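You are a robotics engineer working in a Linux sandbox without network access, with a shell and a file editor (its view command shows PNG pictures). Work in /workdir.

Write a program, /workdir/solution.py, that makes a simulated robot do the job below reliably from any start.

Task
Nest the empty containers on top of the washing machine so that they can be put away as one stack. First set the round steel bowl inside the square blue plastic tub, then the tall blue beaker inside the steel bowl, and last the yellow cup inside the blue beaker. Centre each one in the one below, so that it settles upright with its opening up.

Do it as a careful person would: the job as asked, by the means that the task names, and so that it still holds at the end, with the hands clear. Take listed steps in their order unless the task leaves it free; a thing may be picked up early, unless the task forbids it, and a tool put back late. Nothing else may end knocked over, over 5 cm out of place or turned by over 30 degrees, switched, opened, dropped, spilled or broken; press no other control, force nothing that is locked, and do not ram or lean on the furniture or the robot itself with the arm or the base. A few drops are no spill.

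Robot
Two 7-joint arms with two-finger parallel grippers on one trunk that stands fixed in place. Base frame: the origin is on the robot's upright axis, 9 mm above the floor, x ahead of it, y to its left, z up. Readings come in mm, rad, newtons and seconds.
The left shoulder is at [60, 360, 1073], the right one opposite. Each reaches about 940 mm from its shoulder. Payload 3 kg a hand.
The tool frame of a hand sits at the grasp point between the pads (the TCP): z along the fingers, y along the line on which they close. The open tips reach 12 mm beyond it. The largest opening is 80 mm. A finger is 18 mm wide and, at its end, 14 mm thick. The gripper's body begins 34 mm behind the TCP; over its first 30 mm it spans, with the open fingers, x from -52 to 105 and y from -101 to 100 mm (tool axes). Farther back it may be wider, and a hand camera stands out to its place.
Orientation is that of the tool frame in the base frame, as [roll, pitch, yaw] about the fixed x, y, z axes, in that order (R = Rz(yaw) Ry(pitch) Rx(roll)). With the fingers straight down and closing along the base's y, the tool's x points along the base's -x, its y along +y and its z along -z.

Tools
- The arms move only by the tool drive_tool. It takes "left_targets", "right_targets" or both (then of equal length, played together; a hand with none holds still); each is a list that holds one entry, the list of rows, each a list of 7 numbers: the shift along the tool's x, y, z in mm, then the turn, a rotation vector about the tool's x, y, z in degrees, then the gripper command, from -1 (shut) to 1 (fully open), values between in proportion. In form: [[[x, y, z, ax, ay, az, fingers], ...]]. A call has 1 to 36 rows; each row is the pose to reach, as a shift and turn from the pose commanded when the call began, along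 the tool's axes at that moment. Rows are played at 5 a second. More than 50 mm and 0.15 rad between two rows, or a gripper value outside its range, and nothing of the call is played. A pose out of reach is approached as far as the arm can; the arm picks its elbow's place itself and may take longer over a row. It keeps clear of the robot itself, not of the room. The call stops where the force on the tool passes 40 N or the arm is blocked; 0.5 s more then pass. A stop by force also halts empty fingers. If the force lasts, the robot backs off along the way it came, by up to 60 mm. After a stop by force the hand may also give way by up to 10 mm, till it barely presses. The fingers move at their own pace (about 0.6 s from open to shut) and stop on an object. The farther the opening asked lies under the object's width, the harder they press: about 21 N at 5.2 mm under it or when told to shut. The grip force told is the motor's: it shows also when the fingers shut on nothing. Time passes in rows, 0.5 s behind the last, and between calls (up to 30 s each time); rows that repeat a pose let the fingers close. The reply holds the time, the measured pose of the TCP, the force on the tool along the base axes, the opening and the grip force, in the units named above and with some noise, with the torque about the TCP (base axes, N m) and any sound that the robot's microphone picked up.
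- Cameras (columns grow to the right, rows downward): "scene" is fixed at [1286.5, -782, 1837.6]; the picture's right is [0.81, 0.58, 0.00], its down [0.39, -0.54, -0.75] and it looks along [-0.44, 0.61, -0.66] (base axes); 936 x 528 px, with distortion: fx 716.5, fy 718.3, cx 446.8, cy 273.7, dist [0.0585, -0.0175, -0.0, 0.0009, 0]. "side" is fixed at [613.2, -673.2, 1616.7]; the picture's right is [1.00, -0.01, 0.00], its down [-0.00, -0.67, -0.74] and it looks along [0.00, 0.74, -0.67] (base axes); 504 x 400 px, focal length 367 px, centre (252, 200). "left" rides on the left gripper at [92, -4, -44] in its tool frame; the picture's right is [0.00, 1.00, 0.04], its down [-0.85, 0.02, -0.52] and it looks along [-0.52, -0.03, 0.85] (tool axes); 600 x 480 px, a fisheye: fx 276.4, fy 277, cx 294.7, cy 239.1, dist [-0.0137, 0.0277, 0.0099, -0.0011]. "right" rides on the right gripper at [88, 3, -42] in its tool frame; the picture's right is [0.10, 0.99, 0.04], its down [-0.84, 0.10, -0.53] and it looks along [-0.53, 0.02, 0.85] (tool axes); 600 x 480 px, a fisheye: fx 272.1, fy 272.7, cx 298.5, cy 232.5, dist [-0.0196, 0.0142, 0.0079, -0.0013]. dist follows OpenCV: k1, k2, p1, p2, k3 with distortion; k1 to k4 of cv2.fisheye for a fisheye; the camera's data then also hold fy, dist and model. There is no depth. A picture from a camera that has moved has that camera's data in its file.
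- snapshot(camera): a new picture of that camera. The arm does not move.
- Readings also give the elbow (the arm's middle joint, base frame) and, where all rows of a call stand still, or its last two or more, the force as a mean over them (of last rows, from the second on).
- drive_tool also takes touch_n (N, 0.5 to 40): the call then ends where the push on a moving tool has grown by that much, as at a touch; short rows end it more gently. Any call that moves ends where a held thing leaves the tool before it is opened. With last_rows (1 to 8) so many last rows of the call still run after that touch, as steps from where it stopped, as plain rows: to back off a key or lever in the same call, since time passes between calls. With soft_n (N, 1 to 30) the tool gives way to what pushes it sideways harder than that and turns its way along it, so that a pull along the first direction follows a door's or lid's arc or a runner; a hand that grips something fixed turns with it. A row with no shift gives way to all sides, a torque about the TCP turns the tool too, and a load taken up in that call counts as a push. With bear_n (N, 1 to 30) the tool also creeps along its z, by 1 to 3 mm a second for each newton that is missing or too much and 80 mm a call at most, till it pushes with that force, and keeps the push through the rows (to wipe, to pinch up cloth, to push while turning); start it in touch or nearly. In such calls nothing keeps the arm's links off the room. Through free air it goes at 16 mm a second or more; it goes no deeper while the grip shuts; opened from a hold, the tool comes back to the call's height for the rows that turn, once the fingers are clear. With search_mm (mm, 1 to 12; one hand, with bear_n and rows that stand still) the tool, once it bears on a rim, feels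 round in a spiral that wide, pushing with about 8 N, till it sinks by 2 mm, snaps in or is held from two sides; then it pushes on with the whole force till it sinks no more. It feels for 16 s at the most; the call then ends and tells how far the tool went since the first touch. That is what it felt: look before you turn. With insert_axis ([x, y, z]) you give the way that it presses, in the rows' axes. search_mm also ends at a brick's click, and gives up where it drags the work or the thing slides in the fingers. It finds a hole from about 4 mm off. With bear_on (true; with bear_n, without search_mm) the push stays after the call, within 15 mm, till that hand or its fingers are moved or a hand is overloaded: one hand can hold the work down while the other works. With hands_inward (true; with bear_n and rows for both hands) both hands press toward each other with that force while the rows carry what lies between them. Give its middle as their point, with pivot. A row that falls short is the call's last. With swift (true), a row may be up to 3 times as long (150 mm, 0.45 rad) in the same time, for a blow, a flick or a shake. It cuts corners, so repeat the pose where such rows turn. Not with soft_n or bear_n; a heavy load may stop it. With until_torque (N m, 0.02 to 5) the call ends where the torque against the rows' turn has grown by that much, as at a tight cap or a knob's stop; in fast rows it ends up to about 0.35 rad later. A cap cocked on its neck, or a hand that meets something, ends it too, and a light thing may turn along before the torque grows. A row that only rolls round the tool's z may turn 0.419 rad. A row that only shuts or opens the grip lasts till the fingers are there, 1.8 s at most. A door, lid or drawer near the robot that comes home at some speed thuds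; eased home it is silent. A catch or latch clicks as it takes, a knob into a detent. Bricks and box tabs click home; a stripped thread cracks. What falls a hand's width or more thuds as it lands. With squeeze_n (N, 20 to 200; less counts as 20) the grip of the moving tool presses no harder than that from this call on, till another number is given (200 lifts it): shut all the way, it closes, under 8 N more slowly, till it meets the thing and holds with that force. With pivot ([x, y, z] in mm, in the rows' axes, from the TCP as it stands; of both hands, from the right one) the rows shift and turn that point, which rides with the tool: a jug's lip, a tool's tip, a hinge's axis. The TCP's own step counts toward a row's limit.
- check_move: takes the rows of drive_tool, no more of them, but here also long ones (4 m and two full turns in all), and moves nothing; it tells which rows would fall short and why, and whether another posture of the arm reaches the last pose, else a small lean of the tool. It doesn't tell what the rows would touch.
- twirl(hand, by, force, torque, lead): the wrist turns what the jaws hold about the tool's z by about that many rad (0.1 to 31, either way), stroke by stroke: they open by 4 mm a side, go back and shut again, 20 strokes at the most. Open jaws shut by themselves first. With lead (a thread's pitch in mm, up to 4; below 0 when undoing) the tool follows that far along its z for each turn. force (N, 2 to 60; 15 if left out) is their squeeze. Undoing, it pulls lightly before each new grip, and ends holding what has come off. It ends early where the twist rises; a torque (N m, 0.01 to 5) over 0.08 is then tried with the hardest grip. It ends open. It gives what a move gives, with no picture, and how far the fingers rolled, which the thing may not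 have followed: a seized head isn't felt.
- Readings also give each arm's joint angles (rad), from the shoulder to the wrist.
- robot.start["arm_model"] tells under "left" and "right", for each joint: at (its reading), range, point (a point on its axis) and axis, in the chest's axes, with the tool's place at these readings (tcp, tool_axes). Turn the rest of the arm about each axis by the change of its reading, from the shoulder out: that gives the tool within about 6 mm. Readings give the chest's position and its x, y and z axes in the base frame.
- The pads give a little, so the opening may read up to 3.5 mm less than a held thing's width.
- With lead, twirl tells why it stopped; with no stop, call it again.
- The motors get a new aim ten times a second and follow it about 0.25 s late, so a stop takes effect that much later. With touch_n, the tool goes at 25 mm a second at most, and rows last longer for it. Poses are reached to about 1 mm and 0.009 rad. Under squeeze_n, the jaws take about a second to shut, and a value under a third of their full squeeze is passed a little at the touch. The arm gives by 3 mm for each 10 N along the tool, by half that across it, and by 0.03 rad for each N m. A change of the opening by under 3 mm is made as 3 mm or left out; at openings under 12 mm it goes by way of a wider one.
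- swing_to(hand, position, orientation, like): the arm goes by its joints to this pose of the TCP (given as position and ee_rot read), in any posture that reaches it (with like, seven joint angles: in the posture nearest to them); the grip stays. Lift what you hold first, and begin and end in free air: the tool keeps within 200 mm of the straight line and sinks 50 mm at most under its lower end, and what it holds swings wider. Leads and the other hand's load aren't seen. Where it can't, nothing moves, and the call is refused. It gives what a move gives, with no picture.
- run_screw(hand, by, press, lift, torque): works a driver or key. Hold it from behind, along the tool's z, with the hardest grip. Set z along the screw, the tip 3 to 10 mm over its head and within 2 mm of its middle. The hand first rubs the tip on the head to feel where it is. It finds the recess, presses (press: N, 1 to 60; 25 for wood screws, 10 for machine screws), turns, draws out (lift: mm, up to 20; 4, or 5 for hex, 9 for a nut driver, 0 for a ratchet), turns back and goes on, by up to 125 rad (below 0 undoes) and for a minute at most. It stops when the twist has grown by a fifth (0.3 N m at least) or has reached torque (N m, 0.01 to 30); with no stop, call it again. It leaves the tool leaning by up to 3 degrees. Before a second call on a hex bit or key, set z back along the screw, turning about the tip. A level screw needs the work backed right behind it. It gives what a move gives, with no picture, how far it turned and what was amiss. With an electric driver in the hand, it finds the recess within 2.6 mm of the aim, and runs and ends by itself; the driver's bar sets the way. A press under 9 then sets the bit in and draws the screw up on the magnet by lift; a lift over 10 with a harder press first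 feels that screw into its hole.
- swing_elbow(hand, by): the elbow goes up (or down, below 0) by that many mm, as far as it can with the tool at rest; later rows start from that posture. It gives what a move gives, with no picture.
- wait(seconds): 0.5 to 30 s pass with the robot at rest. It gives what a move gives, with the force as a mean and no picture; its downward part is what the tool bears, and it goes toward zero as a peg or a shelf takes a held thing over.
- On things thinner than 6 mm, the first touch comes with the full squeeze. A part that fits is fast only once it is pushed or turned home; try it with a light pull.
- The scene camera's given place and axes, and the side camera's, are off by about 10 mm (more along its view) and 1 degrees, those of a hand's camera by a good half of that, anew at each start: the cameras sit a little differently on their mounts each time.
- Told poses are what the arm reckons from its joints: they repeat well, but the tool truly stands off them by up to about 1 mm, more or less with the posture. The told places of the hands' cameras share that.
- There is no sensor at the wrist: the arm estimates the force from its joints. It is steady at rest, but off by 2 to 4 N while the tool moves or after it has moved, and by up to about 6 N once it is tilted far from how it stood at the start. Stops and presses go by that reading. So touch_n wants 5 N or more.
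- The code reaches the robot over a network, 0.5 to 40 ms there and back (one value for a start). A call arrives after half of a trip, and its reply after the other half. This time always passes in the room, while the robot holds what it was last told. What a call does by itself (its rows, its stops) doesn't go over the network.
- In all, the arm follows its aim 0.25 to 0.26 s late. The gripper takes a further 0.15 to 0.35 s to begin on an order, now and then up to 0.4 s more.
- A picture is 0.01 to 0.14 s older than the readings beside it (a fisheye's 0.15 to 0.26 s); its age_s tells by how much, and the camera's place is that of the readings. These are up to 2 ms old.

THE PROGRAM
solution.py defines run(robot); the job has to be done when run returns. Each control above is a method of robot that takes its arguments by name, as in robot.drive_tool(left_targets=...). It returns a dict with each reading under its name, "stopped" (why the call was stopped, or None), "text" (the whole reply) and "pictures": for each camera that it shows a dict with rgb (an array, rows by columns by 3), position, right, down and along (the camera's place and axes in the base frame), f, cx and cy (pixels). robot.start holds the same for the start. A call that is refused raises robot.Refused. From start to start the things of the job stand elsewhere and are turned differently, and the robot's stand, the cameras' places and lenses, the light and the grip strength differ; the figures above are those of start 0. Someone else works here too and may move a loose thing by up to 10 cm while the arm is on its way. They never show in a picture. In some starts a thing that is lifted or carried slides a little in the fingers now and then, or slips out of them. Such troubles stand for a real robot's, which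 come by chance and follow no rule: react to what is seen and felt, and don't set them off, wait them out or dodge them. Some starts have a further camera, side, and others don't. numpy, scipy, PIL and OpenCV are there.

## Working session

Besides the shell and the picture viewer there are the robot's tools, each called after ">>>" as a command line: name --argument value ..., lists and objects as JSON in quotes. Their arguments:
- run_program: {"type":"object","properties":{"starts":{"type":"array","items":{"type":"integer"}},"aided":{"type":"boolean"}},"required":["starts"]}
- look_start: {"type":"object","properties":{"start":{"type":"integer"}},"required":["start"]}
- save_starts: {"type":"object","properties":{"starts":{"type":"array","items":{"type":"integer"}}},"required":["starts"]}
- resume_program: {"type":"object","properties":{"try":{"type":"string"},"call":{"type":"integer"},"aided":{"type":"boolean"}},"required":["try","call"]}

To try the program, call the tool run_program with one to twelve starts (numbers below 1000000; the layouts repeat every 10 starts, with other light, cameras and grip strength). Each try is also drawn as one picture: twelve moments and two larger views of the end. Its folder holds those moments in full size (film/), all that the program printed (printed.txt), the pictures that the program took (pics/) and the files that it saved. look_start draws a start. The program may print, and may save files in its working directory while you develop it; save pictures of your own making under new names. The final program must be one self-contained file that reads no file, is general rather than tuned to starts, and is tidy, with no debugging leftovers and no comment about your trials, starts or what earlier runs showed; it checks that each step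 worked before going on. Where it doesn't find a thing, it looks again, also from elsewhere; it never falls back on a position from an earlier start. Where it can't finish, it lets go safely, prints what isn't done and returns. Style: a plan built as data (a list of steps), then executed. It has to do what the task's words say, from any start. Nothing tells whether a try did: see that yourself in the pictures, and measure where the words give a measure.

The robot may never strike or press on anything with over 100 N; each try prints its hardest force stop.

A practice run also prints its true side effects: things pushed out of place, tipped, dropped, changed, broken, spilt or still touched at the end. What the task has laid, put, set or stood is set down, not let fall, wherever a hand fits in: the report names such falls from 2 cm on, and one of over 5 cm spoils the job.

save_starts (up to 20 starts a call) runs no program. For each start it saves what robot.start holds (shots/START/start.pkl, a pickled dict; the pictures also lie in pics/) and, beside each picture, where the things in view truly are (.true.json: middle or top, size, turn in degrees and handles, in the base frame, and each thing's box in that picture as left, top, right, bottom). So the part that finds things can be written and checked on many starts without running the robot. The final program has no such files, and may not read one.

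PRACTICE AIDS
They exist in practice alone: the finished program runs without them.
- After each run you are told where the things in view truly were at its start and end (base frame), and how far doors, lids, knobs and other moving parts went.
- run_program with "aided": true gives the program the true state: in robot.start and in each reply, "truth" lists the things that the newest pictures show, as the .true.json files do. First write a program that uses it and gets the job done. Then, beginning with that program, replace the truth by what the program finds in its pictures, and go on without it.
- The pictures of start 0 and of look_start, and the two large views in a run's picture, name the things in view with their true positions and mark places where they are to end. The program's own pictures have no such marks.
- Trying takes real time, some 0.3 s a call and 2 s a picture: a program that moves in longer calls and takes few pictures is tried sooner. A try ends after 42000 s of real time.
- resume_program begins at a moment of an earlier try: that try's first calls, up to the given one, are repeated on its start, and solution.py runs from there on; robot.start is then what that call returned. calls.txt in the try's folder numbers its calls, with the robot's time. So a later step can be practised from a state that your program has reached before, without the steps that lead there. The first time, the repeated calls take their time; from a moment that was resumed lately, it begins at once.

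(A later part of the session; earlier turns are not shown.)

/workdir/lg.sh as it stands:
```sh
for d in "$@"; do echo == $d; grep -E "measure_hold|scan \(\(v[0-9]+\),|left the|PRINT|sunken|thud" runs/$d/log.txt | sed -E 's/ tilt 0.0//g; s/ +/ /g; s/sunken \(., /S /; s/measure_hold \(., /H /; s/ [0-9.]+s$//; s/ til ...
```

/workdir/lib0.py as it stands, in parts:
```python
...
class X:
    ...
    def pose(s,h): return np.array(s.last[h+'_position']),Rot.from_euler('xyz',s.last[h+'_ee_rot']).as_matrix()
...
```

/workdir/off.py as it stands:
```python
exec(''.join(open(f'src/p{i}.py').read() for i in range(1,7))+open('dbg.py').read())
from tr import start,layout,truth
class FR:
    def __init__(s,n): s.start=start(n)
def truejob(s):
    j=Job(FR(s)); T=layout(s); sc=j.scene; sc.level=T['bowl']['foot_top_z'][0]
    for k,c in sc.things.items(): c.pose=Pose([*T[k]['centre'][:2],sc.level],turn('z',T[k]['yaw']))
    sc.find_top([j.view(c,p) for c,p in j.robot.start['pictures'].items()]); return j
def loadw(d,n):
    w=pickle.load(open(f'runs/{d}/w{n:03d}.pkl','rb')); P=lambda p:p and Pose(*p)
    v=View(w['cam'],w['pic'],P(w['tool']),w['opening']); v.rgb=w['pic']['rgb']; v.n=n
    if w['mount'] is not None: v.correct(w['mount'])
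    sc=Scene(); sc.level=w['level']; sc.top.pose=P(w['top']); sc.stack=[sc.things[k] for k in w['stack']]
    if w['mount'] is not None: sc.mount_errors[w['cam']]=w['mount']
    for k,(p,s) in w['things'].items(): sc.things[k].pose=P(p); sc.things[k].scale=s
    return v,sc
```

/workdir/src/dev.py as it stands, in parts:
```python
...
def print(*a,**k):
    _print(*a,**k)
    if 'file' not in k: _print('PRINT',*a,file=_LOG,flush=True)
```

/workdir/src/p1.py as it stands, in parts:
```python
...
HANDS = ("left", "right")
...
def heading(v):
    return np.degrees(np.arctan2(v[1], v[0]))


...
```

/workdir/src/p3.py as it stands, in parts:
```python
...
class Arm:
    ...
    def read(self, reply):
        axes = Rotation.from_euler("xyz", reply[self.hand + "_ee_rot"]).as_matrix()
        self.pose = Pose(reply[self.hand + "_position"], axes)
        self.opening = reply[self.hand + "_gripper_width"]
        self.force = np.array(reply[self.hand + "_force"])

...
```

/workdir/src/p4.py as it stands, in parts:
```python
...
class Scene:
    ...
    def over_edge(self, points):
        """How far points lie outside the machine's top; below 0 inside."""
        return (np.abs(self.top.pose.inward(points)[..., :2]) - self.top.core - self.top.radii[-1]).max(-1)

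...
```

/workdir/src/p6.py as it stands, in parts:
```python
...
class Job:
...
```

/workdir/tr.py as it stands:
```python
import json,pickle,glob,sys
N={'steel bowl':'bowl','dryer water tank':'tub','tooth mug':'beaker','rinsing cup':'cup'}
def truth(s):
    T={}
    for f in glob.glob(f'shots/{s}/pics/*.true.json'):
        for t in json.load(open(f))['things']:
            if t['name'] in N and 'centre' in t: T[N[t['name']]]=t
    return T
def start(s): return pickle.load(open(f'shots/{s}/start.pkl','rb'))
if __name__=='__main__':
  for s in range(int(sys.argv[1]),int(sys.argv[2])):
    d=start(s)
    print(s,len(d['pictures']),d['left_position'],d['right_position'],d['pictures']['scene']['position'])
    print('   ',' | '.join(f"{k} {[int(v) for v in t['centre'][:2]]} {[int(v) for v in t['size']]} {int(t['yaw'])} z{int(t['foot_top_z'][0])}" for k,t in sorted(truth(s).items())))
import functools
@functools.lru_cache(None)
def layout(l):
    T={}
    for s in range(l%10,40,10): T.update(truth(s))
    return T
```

```bash
cd /workdir && for s in 8 16 21; do echo == $s; grep -E "^t|PRINT|VIEW|transfer" runs/010_start$s/log.txt | grep -B5 -A5 "^t.*left the tool" | sed -E 's/ +/ /g; s/ tilt 0.0//g; s/; the commanded pose is now the measured one//' | cut -c1-210; done; sh lg.sh 010_start9 010_start20 | grep -v " S "
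```

```text
== 8
VIEW 15 right
t107.6 right n6 at [599.5 266.7 962.4] tw 16 lean 22 w 80.1 F [-1. -0.1 -0.7] 
t110.3 right n11 {'touch_n': 6} at [599.8 266.5 927.9] tw 17 lean 22 w 80.1 F [-1.9 1. -1. ] 
VIEW 16 right
t112.2 right n2 at [599.9 266.5 928.2] tw 17 lean 22 w 62.3 F [-2. 0.7 -1.7] 
t113.8 right n8 at [ 599.5 266.5 1008.6] tw 17 lean 22 w 24.8 F [ 0.3 1.2 -1.7] stopped in row 6 (right hand): the held thing left the tool
PRINT beaker: stopped in row 6 (right hand): the held thing left the tool
t117.7 right n17 {'touch_n': 6} at [599.5 266.3 962.4] tw 17 lean 22 w 0.0 F [ 0.3 2.1 -2.2] heard: thud, thud, thud
t121.6 right n16 {'touch_n': 6} at [599.5 266.9 902.6] tw 17 lean 22 w 0.0 F [-0.3 -0.1 -1.4] 
t123.6 right n16 {'touch_n': 6} at [600.3 266.5 889.5] tw 17 lean 22 w 0.0 F [-1.3 0.7 -2. ] stopped in row 7 (right hand): the force on the tool changed by as much as was asked; the commanded pose now l
t124.7 right n2 at [599.2 266.5 889.8] tw 17 lean 22 w 16.1 F [-1.1 1.5 -1.2] 
== 16
VIEW 13 right
t90.2 right n6 at [817. -86.7 933.7] tw 82 lean 16 w 39.9 F [-0.8 0. -0.7] 
t93.1 right n12 {'touch_n': 6} at [817.4 -86.9 898.3] tw 83 lean 16 w 39.9 F [-1. 0.2 -0.3] 
VIEW 14 right
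t94.7 right n2 at [817.9 -86.8 899.8] tw 83 lean 16 w 3.0 F [-1.6 -1.4 2. ] 
t96.9 right n10 at [ 817.9 -85.7 1007.6] tw 83 lean 16 w 0.0 F [-0.7 0.4 -1.1] stopped in row 9 (right hand): the held thing left the tool
PRINT bowl: stopped in row 9 (right hand): the held thing left the tool
t98.2 right n2 at [ 817.8 -85.7 1007.7] tw 83 lean 16 w 16.0 F [-0.7 0.4 -1.1] 
t99.4 right n3 at [ 817.9 -86. 1024.1] tw 83 lean 16 w 16.0 F [-0.3 -1. -1.7] 
t100.9 right n2 at [ 818. -86. 1024.1] tw 83 lean 16 w 80.2 F [-0.4 -1.2 -1.7] 
t105.7 right n21 at [ 756.4 -116.5 1089.4] tw 0 lean 0 w 80.2 F [-0.7 0.1 0.5] 
--
VIEW 31 left
t223.7 left n5 at [590.2 21.9 947.5] tw 0 lean 8 w 80.2 F [-0.6 1. -0.1] 
t226.6 left n12 {'touch_n': 6} at [590.4 22.7 912.5] tw 0 lean 8 w 80.2 F [ 0.4 2.2 -1.8] 
VIEW 32 left
t228.7 left n2 at [590.5 22.8 912.5] tw 1 lean 8 w 58.1 F [ 0.8 1.7 -0.5] 
t230.6 left n10 at [ 590. 22.9 1022.7] tw 1 lean 8 w 29.6 F [1.5 2.3 0.5] stopped in row 8 (left hand): the held thing left the tool
PRINT cup: stopped in row 8 (left hand): the held thing left the tool
t234.8 left n18 {'touch_n': 6} at [590.1 23.2 973.3] tw 1 lean 8 w 0.0 F [-0.2 1.3 0.4] heard: thud
t238.7 left n17 {'touch_n': 6} at [590. 22.6 908. ] tw 1 lean 8 w 0.0 F [0.3 1.3 1.5] 
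t241.5 left n17 {'touch_n': 6} at [589.9 22.7 884. ] tw 1 lean 8 w 0.0 F [-0.4 1.1 -1.1] stopped in row 11 (left hand): the force on the tool changed by as much as was asked; the commanded pose now l
t242.8 left n2 at [590.1 23. 884.4] tw 1 lean 8 w 16.0 F [-2.1 1.8 0.6] 
== 21
VIEW 15 left
t116.3 left n5 at [770.6 326. 969.3] tw 1 lean 0 w 79.9 F [ 1.6 -0.7 1.1] 
t119.2 left n12 {'touch_n': 6} at [771.4 326.5 934.6] tw 1 lean 0 w 79.9 F [ 1.2 0.3 -0.2] 
VIEW 16 left
t121.2 left n2 at [771.5 326.4 934.7] tw 1 lean 0 w 62.9 F [ 1.3 0.1 -0.3] 
t122.7 left n8 at [771.6 326.5 999.9] tw 1 lean 0 w 12.9 F [ 0.7 -0.2 -0.9] stopped in row 5 (left hand): the held thing left the tool
PRINT beaker: stopped in row 5 (left hand): the held thing left the tool
t127.7 left n22 {'touch_n': 6} at [771.4 326.2 930.9] tw 1 lean 0 w 0.0 F [0.7 0.2 1.3] 
t129.5 left n21 {'touch_n': 6} at [771.4 326. 915.7] tw 1 lean 0 w 0.0 F [ 1.6 -0.1 1.9] stopped in row 7 (left hand): the force on the tool changed by as much as was asked; the commanded pose now li
t135.2 left n2 at [772. 327.2 916. ] tw 1 lean 0 w 4.1 F [ 0.8 -0.1 2. ] 
t137.2 left n7 at [ 771.5 326.6 1028.5] tw 1 lean 0 w 4.1 F [ 1.1 -0.1 -0.8] 
== 010_start9
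 H v12, bowl, P[ -1. -42.8 63.8] t164.5) -> P[ -3.4 -43.8 65.4] t164.8
 H v22, beaker, P[ 1. -0. 78.2] t179.9) -> P[ 0.7 0.4 76.5] t179.1
 H v27, cup, P[-0.2 0.9 63.5] t179.7) -> P[ 0.6 0.3 61.7] t178.6
== 010_start20
 H v12, bowl, P[ -0.4 -42.7 64.6] t163.9) -> P[ 2.5 -43.3 64.9] t163.9
 H v22, beaker, P[21.4 0.1 76.2] t164.3) -> P[20.5 0.2 77.1] t165.8
 H v27, cup, P[17.9 -0.1 59.3] t164.0) -> P[17.2 0.3 59.5] t165.9
```

```bash
cd /workdir && cat runs/010_start21/calls.txt | sed -n 36,50p | cut -c1-200
```

```text
36 114.7 s drive_tool
37 114.7 s snapshot
38 116.3 s drive_tool
39 119.2 s drive_tool
40 119.3 s snapshot
41 121.2 s drive_tool
42 122.7 s drive_tool
43 127.7 s drive_tool
44 129.5 s drive_tool
45 135.2 s drive_tool
46 137.2 s drive_tool
47 143.8 s drive_tool
48 146.0 s drive_tool
49 146.1 s snapshot
50 149.6 s drive_tool
```

```bash
cd /workdir && grep -n "113.8 s" runs/010_start8/calls.txt; grep -n "230.6 s" runs/010_start16/calls.txt; cat > solution.py <<'E'
import time, numpy as np
from PIL import Image
def run(robot):
    s=robot.start
    hand=min(("left","right"),key=lambda h:s[h+"_position"][2])
    ims=[]
    for i in range(12):
        r=robot.snapshot(camera=hand); ims.append(np.asarray(Image.fromarray(np.asarray(r["pictures"][hand]["rgb"],'u1')).resize((400,320))))
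        print(r.get('t'),[(t['name'][:5],t.get('centre'),t.get('tilt')) for t in (r.get('truth') or {}).get('things',[]) if t['name'] in('tooth mug','rinsing cup') and 'centre' in t] if isinstance(r.get('truth'),dict) else [(t['name'][:5],t.get('centre'),t.get('tilt')) for t in r.get('truth') or [] if t['name'] in('tooth mug','rinsing cup') and 'centre' in t])
        time.sleep(0.12)
    Image.fromarray(np.vstack([np.hstack(ims[i:i+4]) for i in (0,4,8)])).save('fall.png')
E
```

```text
41:41 113.8 s drive_tool
96:96 230.6 s drive_tool
```

>>> resume_program --try "010_start8" --call 41 --aided true

```text
start 8: the program ran to its end; ended at 115 s after 12 calls; force stops 0; side effects: tooth mug tipped; picture: runs/011_start8/film.png
truly, at the start (base frame, mm): steel bowl middle [852.0, -101.0, 875.0], turned -118.0 degrees; dryer cup top [663.0, 111.0, 851.0], turned -42.0 degrees; tooth mug middle [599.0, 267.0, 895.0], turned 100.0 degrees; soda bowl top [852.0, -101.0, 851.0], turned -118.0 degrees; rinsing cup middle [485.0, 180.0, 885.0], turned -153.0 degrees; tooth mug top [599.0, 267.0, 852.0], turned 100.0 degrees; toothpaste tube middle [609.0, 662.0, 1358.0], turned -43.0 degrees
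truly, at the end (base frame, mm): steel bowl middle [660.0, 115.0, 879.0], turned -82.0 degrees; dryer cup top [662.0, 111.0, 851.0], turned -42.0 degrees; tooth mug middle [289.0, 339.0, 42.0], turned 166.0 degrees; soda bowl top [660.0, 115.0, 855.0], turned -82.0 degrees; rinsing cup middle [485.0, 180.0, 885.0], turned -153.0 degrees; tooth mug top [278.0, 298.0, 46.0], turned 166.0 degrees; dryer water tank middle [662.0, 111.0, 882.0], turned -42.0 degrees; washing machine detergent drawer middle [512.0, 112.0, 737.0], slid to 0.0 (shut 0.0, open 240.0); toothpaste tube middle [609.0, 662.0, 1358.0], turned -43.0 degrees; laundry capsule middle [914.0, 188.0, 857.0], turned 174.0 degrees; basin tap lever middle [543.0, 767.0, 990.0], turned to -0.0 degrees (shut 0.0, open 22.0); laundry capsule middle [908.0, 81.0, 857.0], turned 44.0 degrees; laundry capsule middle [956.0, 130.0, 857.0], turned 81.0 degrees; washing machine programme dial middle [597.0, -72.0, 759.0], turned to -0.0 degrees (shut 0.0, open 240.0); washing machine cord middle [964.0, 450.0, 905.0]; washing machine plug middle [977.0, 464.0, 1057.0], turned -44.0 degrees
truly, parts that move: basin tap lever turns from 0 (shut) to 22 (open) degrees: -0 at the start, -0 to -0 on the way, -0 at the end; washing machine programme dial turns from 0 (shut) to 240 (open) degrees: -0 at the start, -0 to -0 on the way, -0 at the end; washing machine detergent drawer slides from 0 (shut) to 240 (open) mm: 0 at the start, 0 to 0 on the way, 0 at the end; sensor soap dispenser power button slides from 0 (shut) to 3 (open) mm: -0 at the start, -0 to -0 on the way, -0 at the end
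None [('tooth', [613.0, 348.0, 878.0], 87), ('rinsi', [485.0, 180.0, 885.0], 0)]
None [('tooth', [599.0, 359.0, 878.0], 87), ('rinsi', [485.0, 180.0, 885.0], 0)]
None [('tooth', [583.0, 370.0, 876.0], 85), ('rinsi', [485.0, 180.0, 885.0], 0)]
None [('tooth', [563.0, 364.0, 874.0], 62), ('rinsi', [485.0, 180.0, 885.0], 0)]
None [('tooth', [522.0, 338.0, 819.0], 22), ('rinsi', [485.0, 180.0, 885.0], 0)]
None [('tooth', [461.0, 331.0, 602.0], 42), ('rinsi', [485.0, 180.0, 885.0], 0)]
None [('tooth', [402.0, 327.0, 189.0], 98), ('rinsi', [485.0, 180.0, 885.0], 0)]
None [('tooth', [496.0, 354.0, 116.0], 35), ('rinsi', [485.0, 180.0, 885.0], 0)]
None [('tooth', [450.0, 364.0, 95.0], 83), ('rinsi', [485.0, 180.0, 885.0], 0)]
None [('tooth', [379.0, 361.0, 60.0], 97), ('rinsi', [485.0, 180.0, 885.0], 0)]
None [('tooth', [327.0, 343.0, 47.0], 88), ('rinsi', [485.0, 180.0, 885.0], 0)]
None [('tooth', [290.0, 338.0, 41.0], 97), ('rinsi', [485.0, 180.0, 885.0], 0)]
```

>>> resume_program --try "010_start16" --call 96 --aided true

```text
start 16: the program ran to its end; ended at 233 s after 12 calls; force stops 0; side effects: rinse cup tipped; picture: runs/012_start16/film.png
truly, at the start (base frame, mm): steel bowl middle [836.0, -156.0, 878.0], turned -165.0 degrees; dryer cup top [746.0, 110.0, 854.0], turned -121.0 degrees; tooth mug middle [717.0, 296.0, 897.0], turned -148.0 degrees; soda bowl top [836.0, -156.0, 854.0], turned -165.0 degrees; rinsing cup middle [591.0, 22.0, 887.0], turned -132.0 degrees; tooth mug top [717.0, 296.0, 855.0], turned -148.0 degrees; toothpaste tube middle [616.0, 648.0, 1361.0], turned -46.0 degrees; basin tap lever middle [555.0, 756.0, 993.0], turned to -0.0 degrees (shut 0.0, open 22.0); dryer water tank middle [746.0, 110.0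, 885.0], turned -121.0 degrees
truly, at the end (base frame, mm): 
truly, parts that move: basin tap lever turns from 0 (shut) to 22 (open) degrees: -0 at the start, -0 to -0 on the way, -0 at the end
None []
None []
None []
None []
None []
None []
None []
None []
None []
None []
None []
None []
```

```bash
cd /workdir && python3 -c "
from PIL import Image
a=Image.open('runs/011_start8/fall.png').crop((0,0,1600,320)); b=Image.open('runs/012_start16/fall.png').crop((0,0,1600,320))
M=Image.new('RGB',(1600,640)); M.paste(a,(0,0)); M.paste(b,(0,320)); M.save('pics/a.png')"
```

```text
(no output)
```

View /workdir/pics/a.png

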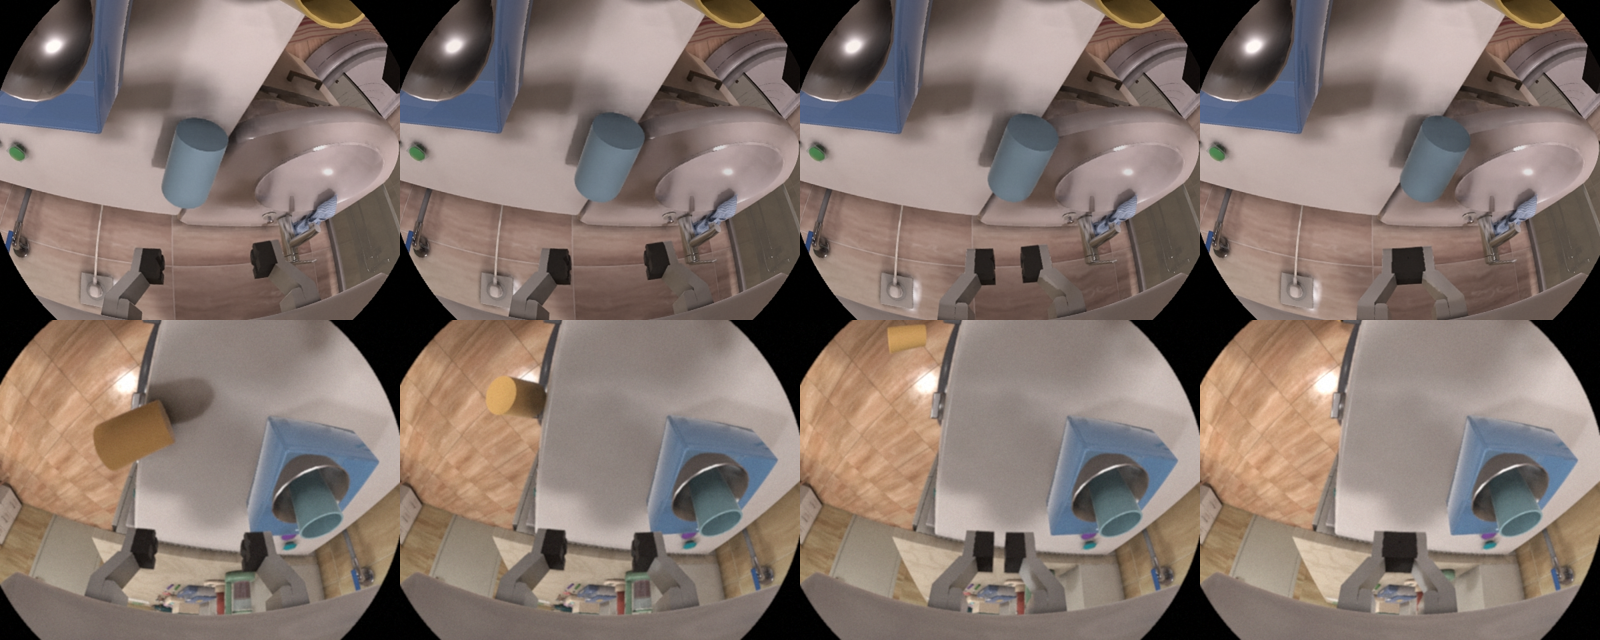

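```bash
cd /workdir && export OMP_NUM_THREADS=1 OPENBLAS_NUM_THREADS=1 && cat > t7.py <<'E'
exec(open('off.py').read())
m=start(0)['arm_model']
for h in HANDS:
    print(h); 
    for i in range(7): print(np.degrees(m[h]['at'][i]).round(),np.degrees(m[h]['range'][i]).round(),np.round(m[h]['point'][i]),np.round(m[h]['axis'][i],2))
j=Job(FR(0)); print([(a.twist_range,a.span,a.hand_length,a.wrist_offset) for a in j.arms])
for s in range(10):
    j=truejob(s); sc=j.scene; print(s,sc.top.pose.p.round(),round(heading(sc.top.pose.R[:,0])),{k:round(-sc.over_edge(t.pose.p)) for k,t in sc.things.items()})
E
python3 t7.py
```

```text
left
6.0 [-164.  164.] [ 60. 360.   0.] [ 0.  0. -1.]
-7.0 [-99.  99.] [ 60. 360.   0.] [0.1  0.99 0.  ]
5.0 [-164.  164.] [ 23. 364. 314.] [ 0.12 -0.01 -0.99]
106.0 [  6. 174.] [104. 348. 323.] [0.19 0.98 0.01]
1.0 [-164.  164.] [488. 271. 341.] [-0.97  0.19  0.17]
80.0 [-33. 179.] [488. 271. 341.] [0.19 0.98 0.  ]
11.0 [-209.  119.] [575. 254. 234.] [-0. -0.  1.]
right
12.0 [-164.  164.] [  60. -360.    0.] [0. 0. 1.]
5.0 [-99.  99.] [  60. -360.    0.] [-0.22  0.98  0.  ]
5.0 [-164.  164.] [  89. -354.  315.] [0.09 0.02 1.  ]
87.0 [  6. 174.] [ 167. -328.  307.] [-0.31  0.95  0.01]
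-1.0 [-164.  164.] [ 536. -210.  372.] [ 0.95  0.31 -0.05]
87.0 [-33. 179.] [ 536. -210.  372.] [-0.31  0.95 -0.  ]
18.0 [-209.  119.] [ 620. -183.  265.] [ 0. -0. -1.]
[(array([-209.,  119.]), np.float64(719.3574415014563), np.float64(207.03287), np.float64(87.96005166820215)), (array([-119.,  209.]), np.float64(719.3628138762633), np.float64(207.06516000000002), np.float64(87.96896818031736))]
0 [832.  36. 841.] 132 {'tub': 170, 'cup': 54, 'beaker': 59, 'bowl': 77}
1 [828. 212. 855.] 142 {'tub': 186, 'cup': 71, 'beaker': 181, 'bowl': 102}
2 [852.  24. 845.] 132 {'tub': 204, 'cup': 72, 'beaker': 92, 'bowl': 50}
3 [792. 136. 856.] 135 {'tub': 197, 'cup': 26, 'beaker': 118, 'bowl': 71}
4 [545. 636. 846.] 173 {'tub': 280, 'cup': 113, 'beaker': 84, 'bowl': 67}
5 [839.  65. 843.] 129 {'tub': 227, 'cup': 33, 'beaker': 174, 'bowl': 85}
6 [792. 118. 850.] 132 {'tub': 243, 'cup': 69, 'beaker': 113, 'bowl': 63}
7 [790. 123. 851.] 132 {'tub': 232, 'cup': 101, 'beaker': 93, 'bowl': 159}
8 [810. 144. 847.] 135 {'tub': 156, 'cup': 40, 'beaker': 60, 'bowl': 94}
9 [794. 140. 860.] 135 {'tub': 157, 'cup': 49, 'beaker': 106, 'bowl': 69}
```

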